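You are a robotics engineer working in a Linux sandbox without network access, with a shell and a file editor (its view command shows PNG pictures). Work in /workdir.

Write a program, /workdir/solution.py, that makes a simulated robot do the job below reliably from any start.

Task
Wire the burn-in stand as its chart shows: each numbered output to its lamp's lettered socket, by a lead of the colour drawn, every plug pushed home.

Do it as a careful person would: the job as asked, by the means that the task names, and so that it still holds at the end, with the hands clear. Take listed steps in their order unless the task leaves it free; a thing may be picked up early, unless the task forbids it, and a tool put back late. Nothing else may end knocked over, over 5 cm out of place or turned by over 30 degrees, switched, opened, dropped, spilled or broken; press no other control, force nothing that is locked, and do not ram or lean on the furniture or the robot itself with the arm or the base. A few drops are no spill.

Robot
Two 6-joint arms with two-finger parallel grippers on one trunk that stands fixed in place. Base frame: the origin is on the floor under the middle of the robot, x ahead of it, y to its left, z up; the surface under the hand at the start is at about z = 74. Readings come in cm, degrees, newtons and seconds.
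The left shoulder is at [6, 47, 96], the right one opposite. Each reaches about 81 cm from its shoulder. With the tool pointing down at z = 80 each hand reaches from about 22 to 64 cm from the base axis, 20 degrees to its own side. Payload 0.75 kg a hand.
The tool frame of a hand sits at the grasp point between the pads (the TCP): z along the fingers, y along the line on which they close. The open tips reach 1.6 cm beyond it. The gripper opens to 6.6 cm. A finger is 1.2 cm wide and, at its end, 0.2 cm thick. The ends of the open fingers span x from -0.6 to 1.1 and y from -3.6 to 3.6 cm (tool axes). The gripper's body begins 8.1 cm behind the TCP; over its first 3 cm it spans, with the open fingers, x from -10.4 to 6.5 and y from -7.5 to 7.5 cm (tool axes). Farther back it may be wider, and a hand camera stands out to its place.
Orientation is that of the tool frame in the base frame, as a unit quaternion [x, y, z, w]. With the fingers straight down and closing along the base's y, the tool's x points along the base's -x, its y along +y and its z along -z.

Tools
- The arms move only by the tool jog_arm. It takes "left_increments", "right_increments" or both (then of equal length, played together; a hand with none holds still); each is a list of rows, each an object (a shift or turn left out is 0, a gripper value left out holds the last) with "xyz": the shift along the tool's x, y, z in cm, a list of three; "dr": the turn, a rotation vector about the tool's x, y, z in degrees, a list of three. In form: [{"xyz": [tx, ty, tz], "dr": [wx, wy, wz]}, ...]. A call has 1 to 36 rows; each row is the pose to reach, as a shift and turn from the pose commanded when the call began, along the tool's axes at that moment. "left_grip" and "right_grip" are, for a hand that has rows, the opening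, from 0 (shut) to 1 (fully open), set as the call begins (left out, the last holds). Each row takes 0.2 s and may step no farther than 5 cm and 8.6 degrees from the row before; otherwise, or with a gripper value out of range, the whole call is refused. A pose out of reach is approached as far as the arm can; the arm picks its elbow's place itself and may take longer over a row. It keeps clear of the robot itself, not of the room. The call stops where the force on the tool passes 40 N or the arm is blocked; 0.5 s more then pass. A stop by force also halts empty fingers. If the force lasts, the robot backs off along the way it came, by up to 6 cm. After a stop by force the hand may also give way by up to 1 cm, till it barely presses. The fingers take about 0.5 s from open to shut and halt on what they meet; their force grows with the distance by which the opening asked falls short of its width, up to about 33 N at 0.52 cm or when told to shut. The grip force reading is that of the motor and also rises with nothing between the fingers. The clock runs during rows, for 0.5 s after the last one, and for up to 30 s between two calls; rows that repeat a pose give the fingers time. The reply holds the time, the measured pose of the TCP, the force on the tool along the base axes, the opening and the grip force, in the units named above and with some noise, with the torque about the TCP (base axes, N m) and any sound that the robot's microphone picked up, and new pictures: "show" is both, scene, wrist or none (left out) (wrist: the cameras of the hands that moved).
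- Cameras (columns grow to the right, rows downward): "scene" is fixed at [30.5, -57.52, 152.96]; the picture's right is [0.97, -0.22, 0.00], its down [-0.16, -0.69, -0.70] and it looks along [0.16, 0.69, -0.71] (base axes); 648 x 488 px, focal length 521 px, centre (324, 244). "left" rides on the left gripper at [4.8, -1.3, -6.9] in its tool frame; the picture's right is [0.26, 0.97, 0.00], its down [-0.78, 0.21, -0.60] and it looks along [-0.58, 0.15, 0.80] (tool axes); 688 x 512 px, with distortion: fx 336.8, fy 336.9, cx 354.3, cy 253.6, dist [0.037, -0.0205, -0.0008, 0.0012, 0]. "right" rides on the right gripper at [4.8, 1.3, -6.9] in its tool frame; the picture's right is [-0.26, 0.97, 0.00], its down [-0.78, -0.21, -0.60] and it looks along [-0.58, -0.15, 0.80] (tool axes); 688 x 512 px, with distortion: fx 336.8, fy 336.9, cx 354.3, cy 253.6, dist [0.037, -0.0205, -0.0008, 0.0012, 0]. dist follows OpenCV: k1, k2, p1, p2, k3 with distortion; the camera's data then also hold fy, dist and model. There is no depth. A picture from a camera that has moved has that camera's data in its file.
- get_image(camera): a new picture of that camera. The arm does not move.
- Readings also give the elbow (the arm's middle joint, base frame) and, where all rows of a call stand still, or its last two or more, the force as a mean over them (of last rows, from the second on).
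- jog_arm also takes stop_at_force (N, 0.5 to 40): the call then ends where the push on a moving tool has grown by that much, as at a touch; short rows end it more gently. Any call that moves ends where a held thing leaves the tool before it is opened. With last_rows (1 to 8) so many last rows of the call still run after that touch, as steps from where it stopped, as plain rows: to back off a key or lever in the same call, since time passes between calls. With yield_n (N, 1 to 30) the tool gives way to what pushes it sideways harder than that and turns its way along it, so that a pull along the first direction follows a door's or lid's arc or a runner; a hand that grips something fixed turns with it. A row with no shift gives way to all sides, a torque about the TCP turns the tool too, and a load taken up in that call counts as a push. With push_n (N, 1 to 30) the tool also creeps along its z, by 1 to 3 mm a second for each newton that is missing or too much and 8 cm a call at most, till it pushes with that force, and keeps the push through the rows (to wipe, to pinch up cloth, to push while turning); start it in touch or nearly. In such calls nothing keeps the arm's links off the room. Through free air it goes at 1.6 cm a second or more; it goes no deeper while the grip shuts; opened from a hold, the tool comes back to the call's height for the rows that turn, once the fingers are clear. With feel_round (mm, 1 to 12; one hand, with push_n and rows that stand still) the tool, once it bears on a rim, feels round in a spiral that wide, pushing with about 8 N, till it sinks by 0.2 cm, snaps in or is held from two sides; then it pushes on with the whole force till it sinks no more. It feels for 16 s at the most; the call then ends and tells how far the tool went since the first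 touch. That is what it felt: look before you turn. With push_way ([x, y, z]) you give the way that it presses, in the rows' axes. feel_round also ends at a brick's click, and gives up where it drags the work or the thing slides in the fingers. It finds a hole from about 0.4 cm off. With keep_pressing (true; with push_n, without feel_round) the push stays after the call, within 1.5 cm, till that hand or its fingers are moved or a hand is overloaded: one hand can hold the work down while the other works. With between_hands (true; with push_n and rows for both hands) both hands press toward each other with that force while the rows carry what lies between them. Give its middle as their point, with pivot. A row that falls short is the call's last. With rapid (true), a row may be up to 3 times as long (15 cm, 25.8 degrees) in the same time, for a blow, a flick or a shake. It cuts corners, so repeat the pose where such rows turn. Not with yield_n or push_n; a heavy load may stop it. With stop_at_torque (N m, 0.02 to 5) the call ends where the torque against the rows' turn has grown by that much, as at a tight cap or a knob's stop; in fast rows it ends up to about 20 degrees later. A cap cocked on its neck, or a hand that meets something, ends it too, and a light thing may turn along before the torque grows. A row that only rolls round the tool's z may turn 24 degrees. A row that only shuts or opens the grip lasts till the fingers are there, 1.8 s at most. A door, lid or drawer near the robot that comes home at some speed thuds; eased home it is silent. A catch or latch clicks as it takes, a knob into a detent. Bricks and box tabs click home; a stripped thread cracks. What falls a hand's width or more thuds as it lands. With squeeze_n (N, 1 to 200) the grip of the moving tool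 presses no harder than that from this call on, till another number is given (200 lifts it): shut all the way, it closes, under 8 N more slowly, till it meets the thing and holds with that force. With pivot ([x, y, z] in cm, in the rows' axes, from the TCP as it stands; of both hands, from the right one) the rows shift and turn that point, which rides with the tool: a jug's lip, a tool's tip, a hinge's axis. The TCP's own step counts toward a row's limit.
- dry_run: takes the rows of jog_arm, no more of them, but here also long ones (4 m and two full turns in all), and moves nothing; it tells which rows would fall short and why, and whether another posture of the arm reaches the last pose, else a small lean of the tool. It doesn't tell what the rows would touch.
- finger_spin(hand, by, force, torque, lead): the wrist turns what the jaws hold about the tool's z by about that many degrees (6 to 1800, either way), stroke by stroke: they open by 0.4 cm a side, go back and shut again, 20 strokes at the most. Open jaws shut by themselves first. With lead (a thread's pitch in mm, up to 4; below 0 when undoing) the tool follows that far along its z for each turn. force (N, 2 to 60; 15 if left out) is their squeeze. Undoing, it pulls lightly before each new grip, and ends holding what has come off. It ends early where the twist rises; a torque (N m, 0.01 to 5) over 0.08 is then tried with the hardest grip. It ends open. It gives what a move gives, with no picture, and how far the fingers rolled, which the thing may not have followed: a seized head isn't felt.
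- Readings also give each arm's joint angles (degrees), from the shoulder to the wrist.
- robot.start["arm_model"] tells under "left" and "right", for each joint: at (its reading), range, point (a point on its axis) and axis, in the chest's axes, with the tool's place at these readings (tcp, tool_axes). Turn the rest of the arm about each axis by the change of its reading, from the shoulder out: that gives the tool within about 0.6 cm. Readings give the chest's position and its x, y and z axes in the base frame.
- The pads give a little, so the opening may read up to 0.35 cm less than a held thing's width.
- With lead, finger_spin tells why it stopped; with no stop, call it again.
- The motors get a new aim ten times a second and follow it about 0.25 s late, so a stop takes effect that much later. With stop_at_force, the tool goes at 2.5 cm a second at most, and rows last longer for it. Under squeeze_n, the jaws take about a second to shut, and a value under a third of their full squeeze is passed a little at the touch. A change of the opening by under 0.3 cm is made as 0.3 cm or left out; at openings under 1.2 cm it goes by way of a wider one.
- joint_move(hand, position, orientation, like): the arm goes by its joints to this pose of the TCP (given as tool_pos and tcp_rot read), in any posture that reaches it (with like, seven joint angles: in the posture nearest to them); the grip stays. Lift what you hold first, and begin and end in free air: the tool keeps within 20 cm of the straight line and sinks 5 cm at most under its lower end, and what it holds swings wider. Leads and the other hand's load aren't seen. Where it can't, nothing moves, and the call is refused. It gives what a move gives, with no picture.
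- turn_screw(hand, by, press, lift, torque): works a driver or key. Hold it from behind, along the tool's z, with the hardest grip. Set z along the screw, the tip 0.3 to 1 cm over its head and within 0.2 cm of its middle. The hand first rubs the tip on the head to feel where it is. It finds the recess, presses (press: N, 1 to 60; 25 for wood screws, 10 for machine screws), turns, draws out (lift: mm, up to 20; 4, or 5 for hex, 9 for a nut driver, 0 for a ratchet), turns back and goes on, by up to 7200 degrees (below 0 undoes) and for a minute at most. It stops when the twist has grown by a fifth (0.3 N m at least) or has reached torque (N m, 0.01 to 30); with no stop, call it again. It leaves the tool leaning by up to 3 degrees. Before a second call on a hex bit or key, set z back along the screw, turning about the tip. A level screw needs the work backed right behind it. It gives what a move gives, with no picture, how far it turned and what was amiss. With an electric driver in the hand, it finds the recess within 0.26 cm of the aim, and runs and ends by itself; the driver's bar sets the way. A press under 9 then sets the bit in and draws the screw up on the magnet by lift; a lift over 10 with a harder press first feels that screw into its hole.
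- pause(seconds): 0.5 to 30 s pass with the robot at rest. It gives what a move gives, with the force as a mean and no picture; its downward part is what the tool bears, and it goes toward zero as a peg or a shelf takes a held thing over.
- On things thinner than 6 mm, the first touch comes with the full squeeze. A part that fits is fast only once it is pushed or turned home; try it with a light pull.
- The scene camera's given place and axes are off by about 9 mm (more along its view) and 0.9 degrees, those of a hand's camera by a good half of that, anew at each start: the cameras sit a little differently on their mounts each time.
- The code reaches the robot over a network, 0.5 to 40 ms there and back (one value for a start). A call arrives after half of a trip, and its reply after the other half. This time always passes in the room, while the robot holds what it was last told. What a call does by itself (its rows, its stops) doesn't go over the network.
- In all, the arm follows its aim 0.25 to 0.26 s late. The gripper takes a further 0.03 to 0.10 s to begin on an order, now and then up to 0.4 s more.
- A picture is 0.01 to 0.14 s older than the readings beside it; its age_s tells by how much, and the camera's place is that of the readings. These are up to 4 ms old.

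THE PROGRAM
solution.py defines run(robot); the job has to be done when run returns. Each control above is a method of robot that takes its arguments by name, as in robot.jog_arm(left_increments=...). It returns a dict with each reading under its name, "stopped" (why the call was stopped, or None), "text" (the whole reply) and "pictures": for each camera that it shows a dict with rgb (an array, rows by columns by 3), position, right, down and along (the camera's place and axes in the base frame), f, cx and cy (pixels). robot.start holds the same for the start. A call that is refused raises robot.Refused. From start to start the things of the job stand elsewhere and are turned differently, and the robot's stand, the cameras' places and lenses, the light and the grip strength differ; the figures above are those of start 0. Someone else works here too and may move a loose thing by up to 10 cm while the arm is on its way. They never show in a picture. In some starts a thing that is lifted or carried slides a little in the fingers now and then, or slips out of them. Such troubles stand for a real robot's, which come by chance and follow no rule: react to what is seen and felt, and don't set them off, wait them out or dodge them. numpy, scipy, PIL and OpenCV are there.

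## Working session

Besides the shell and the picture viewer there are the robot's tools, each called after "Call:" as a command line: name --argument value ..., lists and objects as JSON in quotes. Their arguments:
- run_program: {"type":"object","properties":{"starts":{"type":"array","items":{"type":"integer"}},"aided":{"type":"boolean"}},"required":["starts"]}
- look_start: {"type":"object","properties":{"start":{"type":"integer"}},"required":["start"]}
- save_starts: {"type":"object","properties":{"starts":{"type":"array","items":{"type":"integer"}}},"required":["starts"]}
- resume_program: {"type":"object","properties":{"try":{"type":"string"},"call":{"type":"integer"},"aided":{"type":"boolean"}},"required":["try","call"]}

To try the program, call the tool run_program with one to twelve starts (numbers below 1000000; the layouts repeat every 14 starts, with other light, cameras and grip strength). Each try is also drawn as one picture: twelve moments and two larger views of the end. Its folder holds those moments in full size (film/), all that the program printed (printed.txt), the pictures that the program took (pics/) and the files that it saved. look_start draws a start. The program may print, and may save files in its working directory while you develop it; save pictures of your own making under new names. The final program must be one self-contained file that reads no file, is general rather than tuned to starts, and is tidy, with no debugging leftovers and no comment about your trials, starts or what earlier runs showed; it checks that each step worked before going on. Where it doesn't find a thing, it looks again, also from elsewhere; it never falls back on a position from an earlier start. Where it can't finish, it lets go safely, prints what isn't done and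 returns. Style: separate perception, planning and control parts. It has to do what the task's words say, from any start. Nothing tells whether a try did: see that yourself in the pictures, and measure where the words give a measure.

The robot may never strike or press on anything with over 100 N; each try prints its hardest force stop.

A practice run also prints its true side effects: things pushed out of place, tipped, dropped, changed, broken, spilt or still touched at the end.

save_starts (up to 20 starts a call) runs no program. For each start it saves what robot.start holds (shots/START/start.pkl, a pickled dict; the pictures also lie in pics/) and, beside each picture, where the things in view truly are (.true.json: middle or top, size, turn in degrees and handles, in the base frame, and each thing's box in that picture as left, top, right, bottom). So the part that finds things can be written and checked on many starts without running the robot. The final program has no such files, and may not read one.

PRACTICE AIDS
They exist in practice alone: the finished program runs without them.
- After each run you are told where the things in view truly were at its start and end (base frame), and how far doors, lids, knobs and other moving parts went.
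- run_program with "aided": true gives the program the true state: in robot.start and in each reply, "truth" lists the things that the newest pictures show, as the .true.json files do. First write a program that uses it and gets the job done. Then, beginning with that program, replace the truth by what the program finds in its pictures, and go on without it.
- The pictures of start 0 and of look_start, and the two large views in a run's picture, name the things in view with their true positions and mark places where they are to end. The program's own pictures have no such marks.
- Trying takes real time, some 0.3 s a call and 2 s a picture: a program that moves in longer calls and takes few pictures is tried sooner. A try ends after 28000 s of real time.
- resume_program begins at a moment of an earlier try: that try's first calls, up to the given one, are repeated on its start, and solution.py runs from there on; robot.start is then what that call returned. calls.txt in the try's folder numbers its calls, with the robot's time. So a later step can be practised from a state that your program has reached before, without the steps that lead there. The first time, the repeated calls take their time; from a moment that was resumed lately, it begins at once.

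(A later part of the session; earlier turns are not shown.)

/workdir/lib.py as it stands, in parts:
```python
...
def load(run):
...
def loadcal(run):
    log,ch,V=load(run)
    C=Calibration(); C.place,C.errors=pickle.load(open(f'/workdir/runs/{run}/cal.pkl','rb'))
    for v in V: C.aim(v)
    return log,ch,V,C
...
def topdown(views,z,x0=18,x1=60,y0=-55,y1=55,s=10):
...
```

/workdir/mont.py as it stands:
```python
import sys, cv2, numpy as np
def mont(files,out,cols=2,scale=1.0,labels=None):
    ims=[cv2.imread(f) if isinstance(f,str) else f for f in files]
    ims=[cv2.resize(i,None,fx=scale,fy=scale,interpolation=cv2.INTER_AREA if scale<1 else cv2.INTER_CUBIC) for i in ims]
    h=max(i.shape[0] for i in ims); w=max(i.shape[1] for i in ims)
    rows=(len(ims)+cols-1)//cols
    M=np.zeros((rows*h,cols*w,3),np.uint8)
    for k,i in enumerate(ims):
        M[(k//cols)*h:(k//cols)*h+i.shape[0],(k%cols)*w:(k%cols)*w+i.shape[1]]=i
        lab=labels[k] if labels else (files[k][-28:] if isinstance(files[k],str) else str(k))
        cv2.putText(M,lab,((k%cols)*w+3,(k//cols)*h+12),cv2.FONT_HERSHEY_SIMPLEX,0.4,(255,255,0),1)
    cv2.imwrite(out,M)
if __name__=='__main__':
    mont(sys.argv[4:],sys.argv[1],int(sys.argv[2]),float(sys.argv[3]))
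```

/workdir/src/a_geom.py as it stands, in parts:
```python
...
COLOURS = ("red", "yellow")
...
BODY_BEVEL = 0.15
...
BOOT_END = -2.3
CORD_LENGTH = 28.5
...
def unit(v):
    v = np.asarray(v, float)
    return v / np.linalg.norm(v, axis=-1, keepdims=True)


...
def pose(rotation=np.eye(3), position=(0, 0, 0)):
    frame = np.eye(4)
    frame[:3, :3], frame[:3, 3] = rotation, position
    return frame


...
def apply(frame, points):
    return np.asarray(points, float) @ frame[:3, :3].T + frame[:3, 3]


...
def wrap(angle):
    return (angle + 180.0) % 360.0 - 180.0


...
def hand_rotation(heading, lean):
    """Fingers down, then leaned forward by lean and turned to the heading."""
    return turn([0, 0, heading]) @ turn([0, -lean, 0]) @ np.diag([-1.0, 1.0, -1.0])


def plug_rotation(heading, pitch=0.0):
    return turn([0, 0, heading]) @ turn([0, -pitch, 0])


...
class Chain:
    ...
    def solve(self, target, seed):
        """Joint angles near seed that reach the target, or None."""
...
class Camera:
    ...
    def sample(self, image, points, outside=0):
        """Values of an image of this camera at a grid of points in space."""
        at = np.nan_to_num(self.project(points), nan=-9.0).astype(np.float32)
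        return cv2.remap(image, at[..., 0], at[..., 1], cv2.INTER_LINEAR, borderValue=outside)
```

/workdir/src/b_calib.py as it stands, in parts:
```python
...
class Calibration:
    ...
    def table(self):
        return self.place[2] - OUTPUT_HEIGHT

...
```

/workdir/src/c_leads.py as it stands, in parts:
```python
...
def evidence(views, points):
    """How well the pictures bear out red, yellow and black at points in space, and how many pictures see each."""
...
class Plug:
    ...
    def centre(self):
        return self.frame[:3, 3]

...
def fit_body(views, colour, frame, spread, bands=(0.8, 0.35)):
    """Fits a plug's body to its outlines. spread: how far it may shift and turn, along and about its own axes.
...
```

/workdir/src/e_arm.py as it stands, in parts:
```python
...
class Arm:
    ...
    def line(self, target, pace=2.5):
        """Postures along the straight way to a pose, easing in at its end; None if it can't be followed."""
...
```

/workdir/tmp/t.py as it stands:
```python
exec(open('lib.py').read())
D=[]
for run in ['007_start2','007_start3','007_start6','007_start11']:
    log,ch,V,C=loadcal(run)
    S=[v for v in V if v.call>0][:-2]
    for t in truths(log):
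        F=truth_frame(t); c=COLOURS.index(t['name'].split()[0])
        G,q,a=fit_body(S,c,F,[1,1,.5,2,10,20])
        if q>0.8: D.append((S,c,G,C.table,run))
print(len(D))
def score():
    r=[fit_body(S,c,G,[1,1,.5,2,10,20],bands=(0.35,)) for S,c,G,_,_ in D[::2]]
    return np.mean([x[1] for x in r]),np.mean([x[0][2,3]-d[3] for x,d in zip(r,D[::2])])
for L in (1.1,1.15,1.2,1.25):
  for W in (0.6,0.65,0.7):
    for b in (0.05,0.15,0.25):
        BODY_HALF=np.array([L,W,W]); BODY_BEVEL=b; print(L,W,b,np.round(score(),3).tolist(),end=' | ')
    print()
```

```bash
cd /workdir && python3 - <<'E'
s=open('tmp/t.py').read()
s=s.replace("(1.1,1.15,1.2,1.25)","(1.25,1.3,1.35)").replace("(0.6,0.65,0.7)","(0.65,0.68)").replace("(0.05,0.15,0.25)","(0.0,0.05,0.1)")
s+='''
BODY_HALF=np.array([1.3,.65,.65]); BODY_BEVEL=0.05
ims=[]
for S,c,G,_,_ in D[::4]:
    G=fit_body(S,c,G,[1,1,.5,2,10,20],bands=(0.35,))[0]
    v=max(S,key=lambda v:unit(v.pose[:3,3]-G[:3,3])[2]*(v.sample(v.maps,G[None,None,:3,3])[0,0,c]>.5)-0.01*np.linalg.norm(v.pose[:3,3]-G[:3,3]))
    xs=np.arange(-4,4,.02); ys=np.arange(-1.5,1.5,.02)
    P=np.zeros((len(ys),len(xs),3)); P[...,0]=xs[None]; P[...,1]=ys[:,None]
    im=np.clip(v.sample(v.rgb,apply(G,P))[...,::-1]*1.6,0,255).astype(np.uint8).copy()
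    for x in range(-4,4): cv2.line(im,((x+4)*50,0),((x+4)*50,40),(255,255,255))
    ims.append(im)
mont(ims,'tmp/m.png',3,1.0)
'''
open('tmp/t.py','w').write(s)
E
python3 tmp/t.py
```

```text
45
1.25 0.65 0.0 [0.924, 0.679] | 1.25 0.65 0.05 [0.924, 0.687] | 1.25 0.65 0.1 [0.919, 0.695] | 
1.25 0.68 0.0 [0.918, 0.672] | 1.25 0.68 0.05 [0.924, 0.681] | 1.25 0.68 0.1 [0.925, 0.688] | 
1.3 0.65 0.0 [0.922, 0.669] | 1.3 0.65 0.05 [0.925, 0.676] | 1.3 0.65 0.1 [0.924, 0.683] | 
1.3 0.68 0.0 [0.914, 0.66] | 1.3 0.68 0.05 [0.922, 0.669] | 1.3 0.68 0.1 [0.927, 0.676] | 
1.35 0.65 0.0 [0.914, 0.662] | 1.35 0.65 0.05 [0.92, 0.668] | 1.35 0.65 0.1 [0.921, 0.674] | 
1.35 0.68 0.0 [0.905, 0.652] | 1.35 0.68 0.05 [0.914, 0.661] | 1.35 0.68 0.1 [0.922, 0.668] | 
```

View /workdir/tmp/m.png

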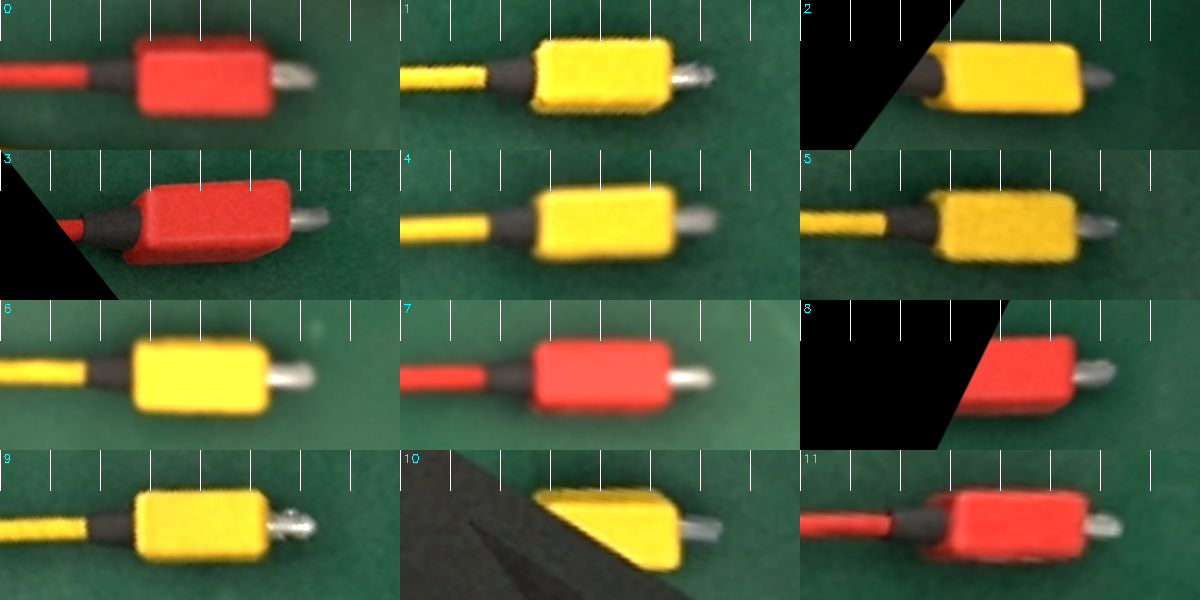

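```bash
cd /workdir && sed -i 's/^BODY_HALF = .*/BODY_HALF = np.array([1.3, 0.65, 0.65])/; s/^BODY_BEVEL = .*/BODY_BEVEL = 0.07/; s/^PIN_TIP = .*/PIN_TIP = 2.3/' src/a_geom.py && cat >> src/c_leads.py <<'E'


def plug_likeness(views, colour, frames):
    """How much the pictures look like a plug at each pose: a body with a gap and then a cord behind it."""
    body = [(x, y, 0) for x in (-1, -0.5, 0, 0.5, 1) for y in (-0.4, 0, 0.4)]
    flanks = [(x, y, 0) for x in (-0.8, 0, 0.8) for y in (-1.15, 1.15)]
    ends = [(x, y, 0) for x in (-1.9, 1.9) for y in (-0.45, 0, 0.45)]
    cord = [(x, y, z) for x in (-2.7, -3.2) for y in (-0.25, 0, 0.25) for z in (-0.2, 0.2)]
    points = np.einsum("nij,mj->nmi", frames[:, :3, :3], body + flanks + ends + cord) + frames[:, None, :3, 3]
    share = evidence(views, points)[0][..., colour]
    body, flanks, ends, cord = np.split(share, np.cumsum([len(body), len(flanks), len(ends)]), axis=1)
    return body.mean(1) - 0.3 * flanks.mean(1) - 0.4 * ends.mean(1) - 0.3 * (1 - cord.reshape(-1, 2, 6).max(2).mean(1))


def find_plugs(views, low, high):
    """The plugs in a box of space whose floor is the table."""
    levels = low[2] + np.array([0.7, 1.4, 2.2, 3.0, 3.8, 4.7, 5.6, 6.5, 7.6, 8.8])
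    grid = np.stack(np.meshgrid(np.arange(low[0], high[0], 0.33), np.arange(low[1], high[1], 0.33), levels, indexing="ij"), -1)
    share, seen = evidence(views, grid)
    handicap = 0.01 * (grid[..., 2] - low[2]) + 0.3 * (seen < 1.5) * (grid[..., 2] > low[2] + 2)
    tries = np.array([pose(plug_rotation(heading), [x, y, 0]) for heading in range(0, 360, 15)
                      for x in (-0.7, -0.35, 0, 0.35, 0.7) for y in (-0.7, -0.35, 0, 0.35, 0.7)])
    found = []
    for colour in range(len(COLOURS)):
        solid = ndimage.uniform_filter(share[..., colour], (3, 3, 1)) + 0.3 * ndimage.uniform_filter(share[..., colour], (7, 7, 1))
        solid -= handicap
        peaks = (solid > 0.88) & (solid == ndimage.maximum_filter(solid, (5, 5, 3)))
        for spot in grid[peaks][np.argsort(-solid[peaks])][:60]:
            if any(np.linalg.norm(spot - plug.centre) < 1.2 and plug.quality > 0.7 for plug in found):
                continue
            frames = pose(position=spot) @ tries
            likeness = plug_likeness(views, colour, frames)
            if likeness.max() < 0.55:
                continue
            aloft = spot[2] > low[2] + 1.6
            frame, match, area = fit_body(views, colour, frames[likeness.argmax()], [0.6, 0.6, 0.4, 5, 30 if aloft else 8, 15])
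            quality = min(match, plug_likeness(views, colour, frame[None])[0])
            if quality > 0.55 and area > 1.5:
                found.append(Plug(colour, frame, quality))
    plugs = []
    for plug in sorted(found, key=lambda p: -p.quality):
        if all(np.linalg.norm(plug.centre - other.centre) > 1.2 for other in plugs):
            plugs.append(plug)
    return plugs


def trace_cord(views, plug, ends, table):
    """Follows a plug's cord by a beam search; gives for each of the other plugs the cost and the way to it."""
    stride, beam = 0.75, 300
    turns = np.radians([(a, b) for a in (-38, -24, -11, 0, 11, 24, 38) for b in (-24, -11, 0, 11, 24)])
    bend_cost = (turns ** 2).sum(1) * 1.5
    paths = np.array([[apply(plug.frame, [BOOT_END, y, z])] for y in (-0.2, 0, 0.2) for z in (-0.3, 0, 0.3)])
    ways, costs = np.tile(-plug.frame[:3, 0], (len(paths), 1)), np.zeros(len(paths))
    best = [(np.inf, None)] * len(ends)
    for count in range(1, int((CORD_LENGTH + 3) / stride)):
        across = unit(np.cross([0.01, 0, 1], ways))
        new_ways = unit(ways[:, None] + np.tan(turns[:, :1]) * across[:, None] + np.tan(turns[:, 1:]) * np.cross(ways, across)[:, None])
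        spots = paths[:, None, -1] + stride * new_ways
        height = spots[..., 2] - table
        new_costs = (costs[:, None] + bend_cost - np.log(0.1 + 0.9 * evidence(views, spots)[0][..., plug.colour])
                     + 0.01 * height + 5 * (height < -0.1)).ravel()
        spots, new_ways = spots.reshape(-1, 3), new_ways.reshape(-1, 3)
        order = np.argsort(new_costs)[:beam * 12]
        cells = np.round(np.column_stack([spots[order] / [0.35, 0.35, 0.5], new_ways[order] * 2.5])).astype(np.int64)
        kept = order[np.sort(np.unique(cells @ 1021 ** np.arange(6), return_index=True)[1])[:beam]]
        paths = np.concatenate([paths[kept // len(turns)], spots[kept, None]], 1)
        ways, costs = new_ways[kept], new_costs[kept]
        for n, end in enumerate(ends):
            gap = end.tail - paths[:, -1]
            along = gap @ end.frame[:3, 0]
            aside = np.linalg.norm(gap - along[:, None] * end.frame[:3, 0], axis=1)
            total = (costs + (aside / 0.4) ** 2 + 6 * (1 - ways @ end.frame[:3, 0]) + 99 * ((along < 0) | (along > 2 * stride))
                     + ((count * stride + along - CORD_LENGTH) / 0.8) ** 2)
            if total.min() < best[n][0]:
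                best[n] = total.min(), np.vstack([paths[total.argmin()], end.tail])
    return best
E
cat > tmp/t.py <<'E'
exec(open('lib.py').read())
ims=[]
for run in ['007_start2','007_start3','007_start6','007_start11']:
    log,ch,V,C=loadcal(run)
    S=[v for v in V if abs(v.pose[2,2])>0.9 and v.call>0]
    t=time.time(); P=find_plugs(S,[18,-55,C.table],[56,55]); print(run,len(P),time.time()-t, np.array([p.quality for p in P]),np.array([p.centre[2]-C.table for p in P]))
    im,px,G=topdown(S,74.5,x1=52)
    P.sort(key=lambda p:-p.centre[1])
    t=time.time()
    for i,p in enumerate(P):
        cv2.arrowedLine(im,px(p.centre),px(apply(p.frame,[3,0,0])),(255,255,255),1); cv2.putText(im,str(i),px(apply(p.frame,[3.3,0,0])),0,0.4,(255,255,255))
        ends=[q for q in P if q is not p and q.colour==p.colour]
        b=trace_cord(S,p,ends,C.table)
        o=np.argsort([x[0] for x in b])
        path=b[o[0]][1]
        print('  ',i,[(P.index(ends[k]),round(float(b[k][0]),1)) for k in o[:2]],round(np.linalg.norm(np.diff(path,axis=0),axis=1).sum(),1),end=';')
        cv2.polylines(im,[np.array([px(q) for q in path])],False,(255,0,0),1)
    print(time.time()-t)
    ims.append(im)
mont(ims,'tmp/m.png',1,1.0)
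E
python3 tmp/t.py
```

```text
007_start2 17 2.9566256999969482 [0.94 0.94 0.93 0.93 0.92 0.92 0.91 0.91 0.91 0.9  0.9  0.9  0.89 0.87 0.86 0.74 0.62] [0.63 0.89 0.81 0.82 0.65 0.93 0.82 0.59 0.74 0.76 0.8  0.73 0.78 0.76 0.6  0.96 9.06]
   0 [(2, 4.0), (1, 176.5)] 29.1;   1 [(0, 15.3), (2, 16.7)] 29.2;   2 [(0, 4.6), (1, 174.8)] 29.3;   3 [(4, 5.8), (5, 11.6)] 29.3;   4 [(7, 3.7), (3, 6.1)] 28.4;   5 [(7, 4.6), (3, 12.2)] 29.3;   6 [(8, 6.7), (9, 229.3)] 29.8;   7 [(4, 3.5), (5, 4.9)] 28.3;   8 [(6, 5.1), (9, 112.6)] 29.4;   9 [(10, 5.8), (8, 298.3)] 29.6;   10 [(9, 4.4), (8, 130.1)] 29.2;   11 [(12, 4.5), (13, 415.7)] 29.3;   12 [(11, 4.5), (13, 549.6)] 29.2;   13 [(14, 6.2), (12, 552.7)] 29.5;   14 [(13, 6.0), (12, 386.5)] 29.6;   15 [(16, 4.4), (10, 4863.2)] 29.2;   16 [(15, 4.6), (10, 4977.6)] 29.3;5.691944599151611
007_start3 16 2.086540460586548 [0.94 0.93 0.93 0.93 0.92 0.92 0.92 0.92 0.92 0.91 0.91 0.9  0.89 0.87 0.87 0.85] [0.64 0.56 0.75 0.64 0.69 0.62 0.62 0.7  0.5  0.68 0.77 0.79 0.69 0.81 0.66 0.63]
   0 [(1, 4.4), (4, 1736.1)] 29.1;   1 [(0, 4.9), (4, 2583.1)] 29.4;   2 [(3, 4.4), (6, 1295.8)] 29.3;   3 [(2, 5.3), (6, 1665.3)] 29.5;   4 [(5, 7.1), (8, 485.1)] 29.7;   5 [(4, 7.6), (8, 898.2)] 29.9;   6 [(7, 7.7), (10, 1400.9)] 29.9;   7 [(6, 5.8), (3, 802.6)] 29.7;   8 [(9, 105.9), (14, 464.5)] 29.3;   9 [(8, 8.0), (14, 506.5)] 30.1;   10 [(11, 4.8), (12, 227.1)] 28.3;   11 [(10, 5.7), (12, 339.8)] 29.4;   12 [(13, 5.0), (10, 376.3)] 29.6;   13 [(12, 5.0), (11, 126.4)] 29.6;   14 [(15, 7.5), (8, 1225.6)] 29.5;   15 [(14, 7.5), (8, 1253.9)] 29.6;5.173219442367554
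007_start6 17 2.354707956314087 [0.95 0.94 0.93 0.92 0.92 0.92 0.92 0.92 0.9  0.9  0.89 0.88 0.87 0.86 0.84 0.82 0.58] [0.77 0.81 0.65 0.84 0.76 0.64 0.82 0.68 0.8  0.7  0.8  0.77 0.85 0.68 0.78 0.82 8.32]
   0 [(1, 5.4), (4, 381.0)] 29.5;   1 [(0, 5.2), (4, 400.9)] 29.5;   2 [(3, 4.3), (6, 340.2)] 29.1;   3 [(2, 5.5), (6, 130.2)] 29.5;   4 [(5, 7.0), (1, 142.6)] 29.4;   5 [(4, 7.3), (1, 257.7)] 29.5;   6 [(7, 4.7), (3, 622.3)] 29.4;   7 [(6, 5.4), (3, 476.7)] 29.5;   8 [(10, 6.4), (9, 168.4)] 29.6;   9 [(8, 474.7), (10, 652.7)] 20.8;   10 [(8, 6.0), (9, 132.2)] 29.4;   11 [(12, 4.8), (13, 345.6)] 29.4;   12 [(11, 4.6), (13, 305.9)] 29.3;   13 [(14, 5.4), (12, 343.0)] 29.5;   14 [(13, 6.2), (12, 241.0)] 29.5;   15 [(16, 6.0), (10, 508.3)] 29.1;   16 [(15, 6.1), (10, 701.1)] 29.6;5.4791648387908936
007_start11 17 1.9906609058380127 [0.95 0.95 0.93 0.93 0.92 0.92 0.92 0.92 0.9  0.9  0.9  0.89 0.86 0.83 0.83 0.81 0.67] [0.72 0.75 0.55 0.71 0.7  0.73 0.68 0.89 0.66 0.71 0.82 0.76 0.67 0.62 0.67 0.61 4.47]
   0 [(1, 4.7), (4, 1789.6)] 29.4;   1 [(0, 4.0), (4, 1940.9)] 29.0;   2 [(3, 4.7), (6, 1517.6)] 29.4;   3 [(2, 5.2), (6, 1601.8)] 29.3;   4 [(5, 6.5), (8, 566.3)] 29.8;   5 [(4, 6.3), (8, 479.4)] 29.8;   6 [(7, 6.0), (10, 1548.1)] 29.5;   7 [(6, 6.5), (3, 1303.6)] 29.8;   8 [(9, 6.1), (5, 563.1)] 29.3;   9 [(8, 6.4), (5, 563.3)] 29.8;   10 [(11, 5.0), (12, 178.8)] 29.6;   11 [(10, 4.4), (12, 369.2)] 29.4;   12 [(13, 3.8), (11, 584.7)] 29.1;   13 [(12, 3.7), (11, 326.7)] 29.0;   14 [(15, 546.6), (16, 718.9)] 14.0;   15 [(16, 4.8), (14, 116.9)] 29.3;   16 [(15, 4.4), (14, 43.7)] 29.0;5.209528684616089
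```

View /workdir/tmp/m.png

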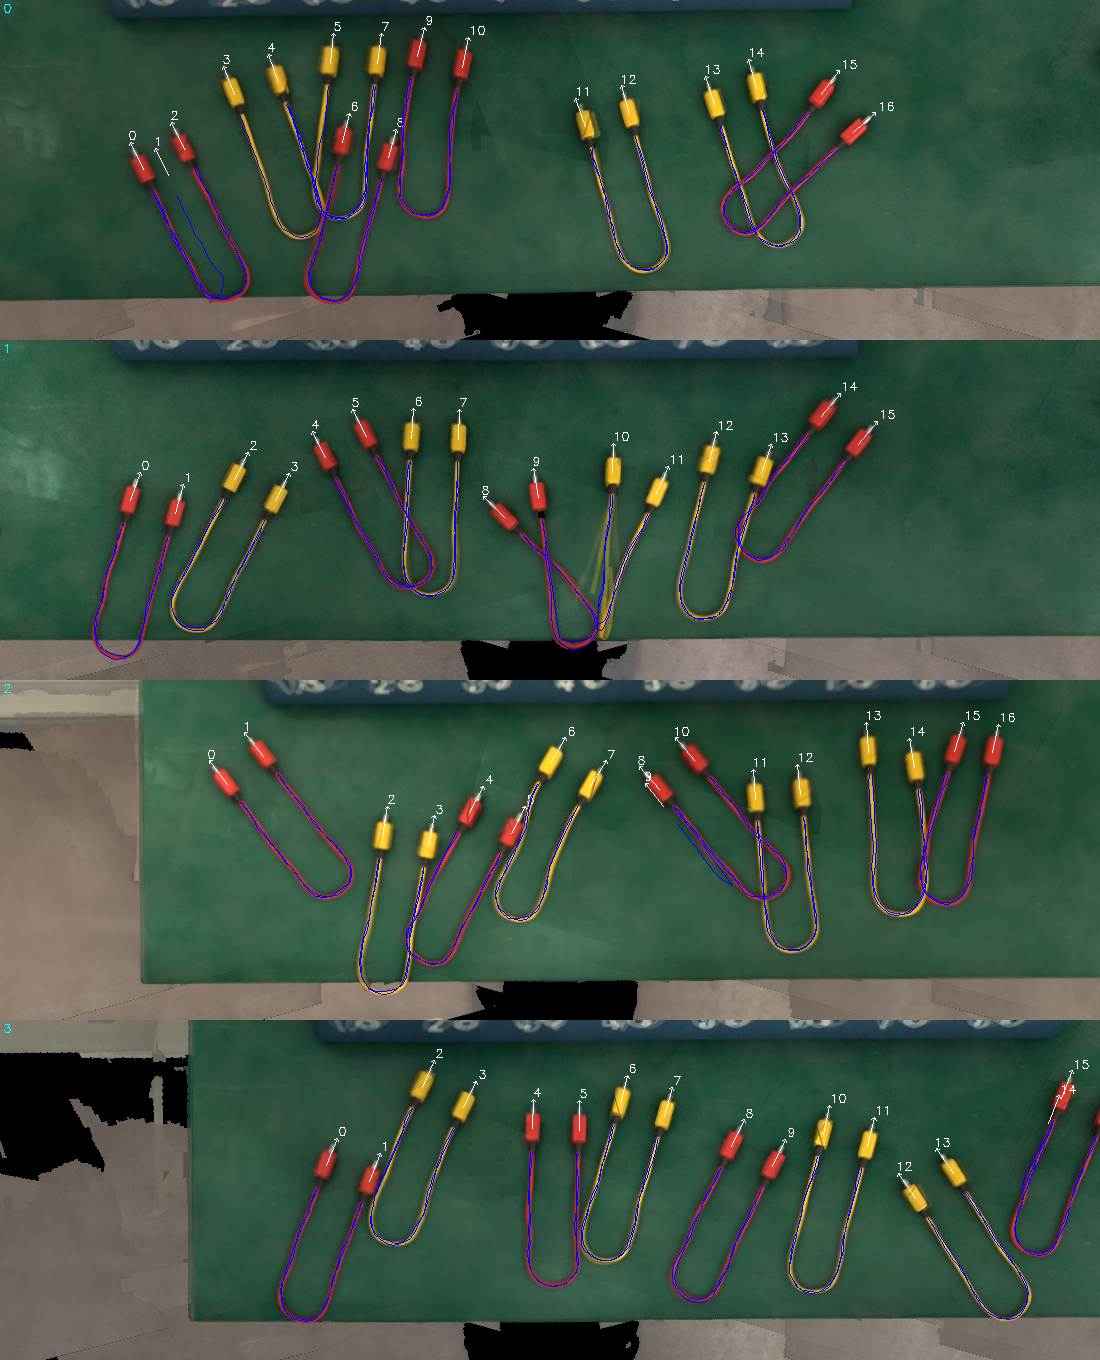

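```bash
cd /workdir && sed -i 's/^CORD_LENGTH = .*/CORD_LENGTH = 29.6/' src/a_geom.py && cat > tmp/t.py <<'E'
exec(open('lib.py').read())
log,ch,V,C=loadcal('007_start2')
c=ch['left']
print(c.at,c.limits.T,c.axes,c.points,c.tool,sep='\n')
def ik(T):
    out=[]
    for j4 in (-120,0,120):
        q=c.solve(T,[0,20,80,j4,40,-j4])
        if q is not None:
            if q[4]<0: q[3]+=180; q[5]+=180; q[4]*=-1
            q[[3,5]]=wrap(q[[3,5]])
            out.append(q)
    return out[0] if out else None
for name,x,z in (('lower',48.5,78),('upper',54.5,83.8)):
    for lean in (20,30,35,40,45,50):
        print(name,lean,end=': ')
        for y in (-9,-6,-3,0,5,20,30,38,45):
            q=ik(pose(hand_rotation(0,lean),[x,y,z]))
            print(y,None if q is None else np.round(q[2:5]).astype(int).tolist(),end=' ')
        print()
for h in (-45,0,45):
  for x in (32,45):
    for lean in (20,35,45):
        print('pick',h,x,lean,end=': ')
        for y in (-15,-10,-5,0,20,38,47,56):
            q=ik(pose(hand_rotation(h,lean),[x,y,75.8]))
            print(y,None if q is None else np.round(q[2:6]).astype(int).tolist(),end=' ')
        print()
E
python3 tmp/t.py
```

```text
[38.23 -2.66 89.49  0.04 94.22 37.94]
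[[-175. -104.    2. -175. -105. -175.]
 [ 175.   70.  178.  175.  126.  175.]]
[[ 0.    0.   -1.  ]
 [ 0.62  0.79  0.  ]
 [ 0.62  0.79  0.  ]
 [-0.78  0.62 -0.06]
 [ 0.62  0.79 -0.  ]
 [ 0.01 -0.01  1.  ]]
[[  6.    47.    91.2 ]
 [  6.    47.    96.  ]
 [  9.58  44.18 126.24]
 [ 25.27  31.82 127.35]
 [ 33.11  25.65 127.9 ]
 [ 32.96  25.76 117.43]]
[[ -1.     0.    -0.01  32.82]
 [  0.     1.     0.01  25.86]
 [  0.01   0.01  -1.   107.93]
 [  0.     0.     0.     1.  ]]
lower 20: -9 None -6 None -3 None 0 [37, -17, 66] 5 [60, -19, 54] 20 [96, -22, 34] 30 [110, -21, 24] 38 [116, -15, 19] 45 [119, -4, 17] 
lower 30: -9 None -6 None -3 [31, -28, 64] 0 [50, -30, 55] 5 [69, -33, 46] 20 [103, -46, 26] 30 [117, -58, 16] 38 [124, -70, 8] 45 [126, -73, 2] 
lower 35: -9 None -6 None -3 [38, -34, 59] 0 [54, -37, 52] 5 [72, -42, 43] 20 [106, -63, 25] 30 [120, -87, 16] 38 [127, -120, 11] 45 [129, -165, 8] 
lower 40: -9 None -6 None -3 [43, -42, 56] 0 [58, -45, 50] 5 [75, -52, 42] 20 [108, -79, 26] 30 [122, -110, 20] 38 [129, -141, 17] 45 [132, -171, 17] 
lower 45: -9 None -6 [23, -44, 63] -3 [47, -49, 54] 0 [61, -54, 48] 5 [77, -61, 42] 20 [110, -93, 29] 30 [125, -123, 26] 38 [132, -150, 25] 45 [135, -173, 25] 
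lower 50: -9 None -6 [30, -52, 60] -3 [50, -57, 53] 0 [63, -62, 48] 5 [79, -71, 43] 20 [112, -104, 34] 30 [126, -131, 33] 38 [134, -154, 34] 45 [137, -174, 34] 
upper 20: -9 None -6 None -3 None 0 None 5 [33, -15, 72] 20 [80, -15, 47] 30 [94, -12, 39] 38 [100, -7, 34] 45 [103, -2, 33] 
upper 30: -9 None -6 None -3 None 0 None 5 [50, -26, 57] 20 [89, -30, 36] 30 [102, -28, 26] 38 [109, -20, 20] 45 [111, -5, 17] 
upper 35: -9 None -6 None -3 None 0 [27, -30, 66] 5 [55, -33, 52] 20 [92, -41, 31] 30 [106, -43, 21] 38 [113, -36, 13] 45 [115, -11, 9] 
upper 40: -9 None -6 None -3 None 0 [37, -37, 59] 5 [60, -41, 48] 20 [96, -54, 28] 30 [110, -65, 18] 38 [116, -74, 9] 45 [119, -74, 2] 
upper 45: -9 None -6 None -3 None 0 [43, -44, 55] 5 [64, -50, 45] 20 [99, -70, 28] 30 [113, -91, 18] 38 [119, -119, 12] 45 [122, -163, 8] 
upper 50: -9 None -6 None -3 [27, -47, 60] 0 [48, -53, 52] 5 [67, -60, 44] 20 [101, -85, 29] 30 [115, -111, 22] 38 [122, -140, 18] 45 [125, -171, 17] 
pick -45 32 20: -15 None -10 [54, -10, 49, 28] -5 [74, -11, 39, 28] 0 [89, -12, 31, 28] 20 [130, -4, 7, 5] 38 [149, 96, 11, -128] 47 [149, 74, 17, -130] 56 [142, 52, 25, -127] 
pick -45 32 35: -15 [51, -25, 37, 43] -10 [72, -33, 26, 51] -5 [88, -44, 19, 61] 0 [101, -62, 13, 78] 20 [140, -177, 19, 179] 38 [156, 134, 32, -175] 47 [153, 101, 33, -169] 56 [142, 72, 37, -156] 
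pick -45 32 45: -15 [62, -51, 25, 68] -10 [80, -71, 19, 89] -5 [94, -97, 17, 115] 0 [107, -122, 18, 139] 20 [144, -178, 37, 180] 38 [158, 136, 49, 174] 47 [153, 103, 45, 180] 56 [141, 76, 47, -166] 
pick -45 45 20: -15 None -10 None -5 [43, -4, 53, 11] 0 [64, -3, 42, 8] 20 [107, 12, 21, -22] 38 [122, 39, 20, -73] 47 [122, 41, 25, -89] 56 [116, 37, 32, -98] 
pick -45 45 35: -15 None -10 [45, -13, 36, 21] -5 [66, -14, 24, 21] 0 [81, -14, 16, 18] 20 [117, 117, 9, -129] 38 [129, 99, 23, -138] 47 [127, 81, 30, -135] 56 [119, 65, 37, -130] 
pick -45 45 45: -15 [29, -21, 33, 29] -10 [58, -31, 18, 39] -5 [75, -49, 10, 56] 0 [88, -102, 5, 107] 20 [123, 153, 23, -165] 38 [133, 117, 35, -159] 47 [129, 96, 40, -153] 56 [120, 77, 45, -145] 
pick 0 32 20: -15 None -10 [25, -19, 76, 75] -5 [59, -22, 59, 80] 0 [77, -24, 50, 83] 20 [125, -43, 24, 94] 38 [150, -110, 9, 134] 47 [154, 180, 7, -180] 56 [150, 110, 9, -134] 
pick 0 32 35: -15 None -10 [38, -37, 68, 88] -5 [65, -42, 56, 97] 0 [82, -47, 49, 104] 20 [130, -83, 31, 138] 38 [158, -146, 33, 178] 47 [162, 180, 37, 180] 56 [158, 146, 33, -178] 
pick 0 32 45: -15 None -10 [41, -49, 67, 97] -5 [66, -54, 58, 108] 0 [84, -60, 52, 117] 20 [132, -96, 41, 155] 38 [160, -147, 52, -173] 47 [166, 180, 62, 180] 56 [160, 147, 52, 173] 
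pick 0 45 20: -15 None -10 None -5 None 0 [51, -19, 58, 64] 20 [103, -27, 29, 63] 38 [124, -26, 12, 40] 47 [127, 0, 9, 0] 56 [124, 26, 12, -40] 
pick 0 45 35: -15 None -10 None -5 [38, -36, 60, 77] 0 [63, -41, 49, 84] 20 [112, -75, 25, 112] 38 [134, -142, 17, 158] 47 [137, 180, 17, 180] 56 [134, 142, 17, -158] 
pick 0 45 45: -15 None -10 None -5 [45, -50, 56, 90] 0 [67, -58, 48, 100] 20 [115, -100, 32, 139] 38 [138, -154, 33, 172] 47 [141, 180, 35, 180] 56 [138, 154, 33, -172] 
pick 45 32 20: -15 None -10 None -5 None 0 [56, -19, 75, 119] 20 [113, -29, 44, 123] 38 [142, -52, 25, 127] 47 [149, -74, 17, 130] 56 [149, -96, 11, 128] 
pick 45 32 35: -15 None -10 None -5 None 0 [44, -31, 87, 123] 20 [110, -42, 55, 139] 38 [142, -72, 37, 156] 47 [153, -101, 33, 168] 56 [156, -134, 32, 175] 
pick 45 32 45: -15 None -10 None -5 None 0 [33, -38, 97, 123] 20 [107, -47, 63, 145] 38 [141, -76, 47, 166] 47 [153, -103, 45, -180] 56 [158, -136, 49, -174] 
pick 45 45 20: -15 None -10 None -5 None 0 None 20 [90, -26, 51, 105] 38 [116, -37, 32, 98] 47 [122, -41, 25, 89] 56 [122, -39, 20, 73] 
pick 45 45 35: -15 None -10 None -5 None 0 None 20 [90, -43, 57, 122] 38 [119, -65, 37, 130] 47 [127, -81, 30, 135] 56 [129, -99, 23, 138] 
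pick 45 45 45: -15 None -10 None -5 None 0 None 20 [88, -52, 63, 130] 38 [120, -77, 45, 145] 47 [129, -96, 40, 153] 56 [133, -117, 35, 159] 
```

```bash
cd /workdir && cat > tmp/t.py <<'E'
exec(open('lib.py').read())
log,ch,V=load('006_start0')
ims=[]
for v in V[-10:-2]:
    c=v.rgb[120:280,270:420]
    ims.append(cv2.resize(np.clip(c[...,::-1]*1.8,0,255).astype(np.uint8),None,fx=2.4,fy=2.4,interpolation=cv2.INTER_CUBIC))
for v in V[-10:-2:2]:
    m=v.maps[120:280,270:420]
    ims.append(cv2.resize((np.dstack([1-m[...,3],m[...,1]+0.4*m[...,2],m[...,0]+m[...,1]]).clip(0,1)*255).astype(np.uint8),None,fx=2.4,fy=2.4))
mont(ims,'tmp/m.png',4,1.0)
E
python3 tmp/t.py
```

```text
(no output)
```

View /workdir/tmp/m.png

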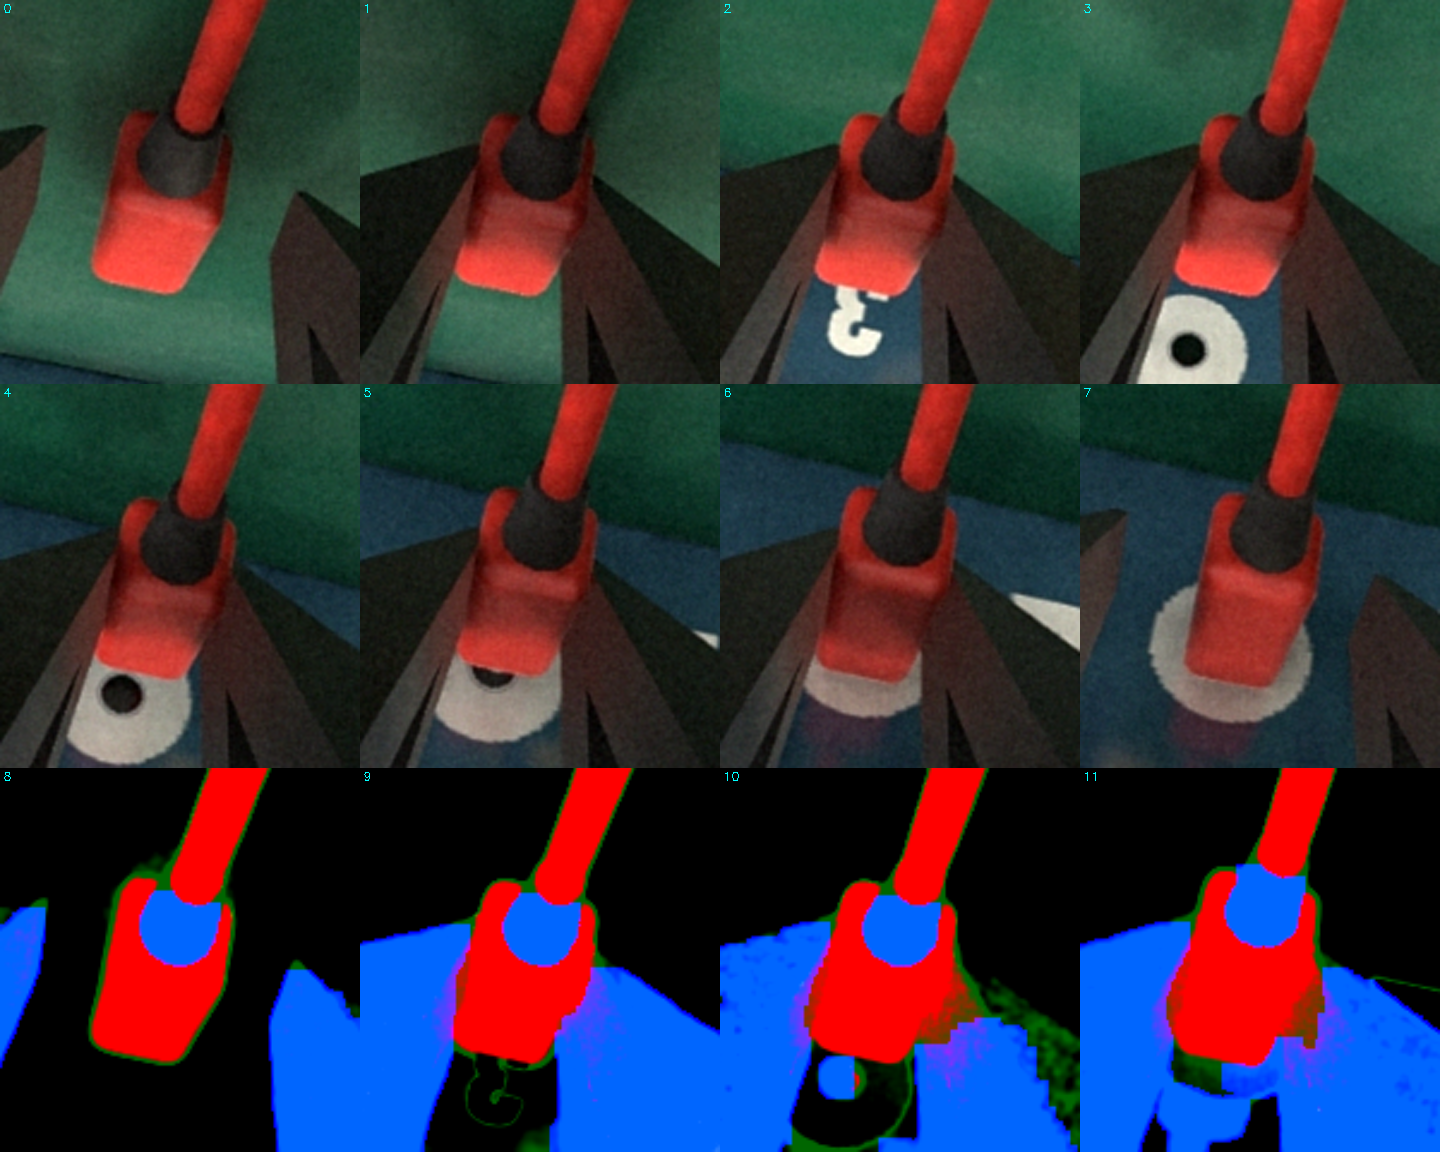

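```bash
cd /workdir && cat > tmp/t.py <<'E'
exec(open('lib.py').read())
for run in ['007_start2','007_start3','007_start6','007_start11']:
    log,ch,V,C=loadcal(run)
    S=[v for v in V if abs(v.pose[2,2])<0.9 and v.call>0][:-2]
    def sweep(x,tilt,z0,z1,s=4,yaw=0):
        ys=np.arange(40,-40,-1/s); hs=np.arange(z1,z0,-1/s)
        G=np.zeros((len(hs),len(ys),3)); G[...,1]=ys[None]; G[...,2]=z0+(hs[:,None]-z0)*np.cos(np.radians(tilt)); G[...,0]=x+(hs[:,None]-z0)*np.sin(np.radians(tilt))
        return apply(C.stand,G)
    best=[]
    for x in np.arange(12,30,0.5):
        for tilt in (0,5,10,15,20):
            G=sweep(x,tilt,22,48,2); E,seen=evidence(S,G)
            best.append((((E[...,:2].max(2)**4)*(seen>2.5)).sum(),x,tilt))
    best.sort(reverse=True); print(run,np.array(best[:3]).tolist())
    if run=='007_start2':
        def avg(G):
            acc=np.zeros(G.shape); W=np.zeros(G.shape[:2])
            for v in S:
                w=v.sample(v.maps,G)[...,3]+0.02*(v.sample(np.ones(v.rgb.shape[:2],np.float32),G)); acc+=v.sample(v.rgb,G)*w[...,None]; W+=w
            return np.clip(1.3*acc/(W[...,None]+1e-9),0,255).astype(np.uint8)[...,::-1].copy()
        ims=[avg(sweep(best[0][1],best[0][2],22,52,10))]
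        lb=[]
        for x in np.arange(4,14,0.25):
            G=sweep(x,0,9,20,6); E,seen=evidence(S,G); lb.append((round(float((E[...,1]**3*(seen>1.5)).sum())),x))
        print(sorted(lb)[::-1][:4])
        ims.append(avg(sweep(max(lb)[1],0,0,30,10)))
        mont(ims,'tmp/m.png',1,1.5)
E
python3 tmp/t.py
```

```text
007_start2 [[168.93262131423074, 21.0, 20.0], [161.4987479363826, 21.5, 20.0], [160.1576593853042, 22.0, 15.0]]
[(337, np.float64(10.0)), (323, np.float64(10.25)), (319, np.float64(9.75)), (290, np.float64(10.5))]
007_start3 [[168.2186148603689, 21.5, 20.0], [162.140151607008, 22.0, 15.0], [153.442470659631, 21.0, 20.0]]
007_start6 [[122.14546329614386, 21.5, 20.0], [120.47960680559927, 21.0, 20.0], [116.92541848784028, 22.0, 15.0]]
007_start11 [[156.9717500945889, 21.0, 20.0], [144.698908447972, 22.0, 15.0], [139.91671273199304, 21.5, 20.0]]
```

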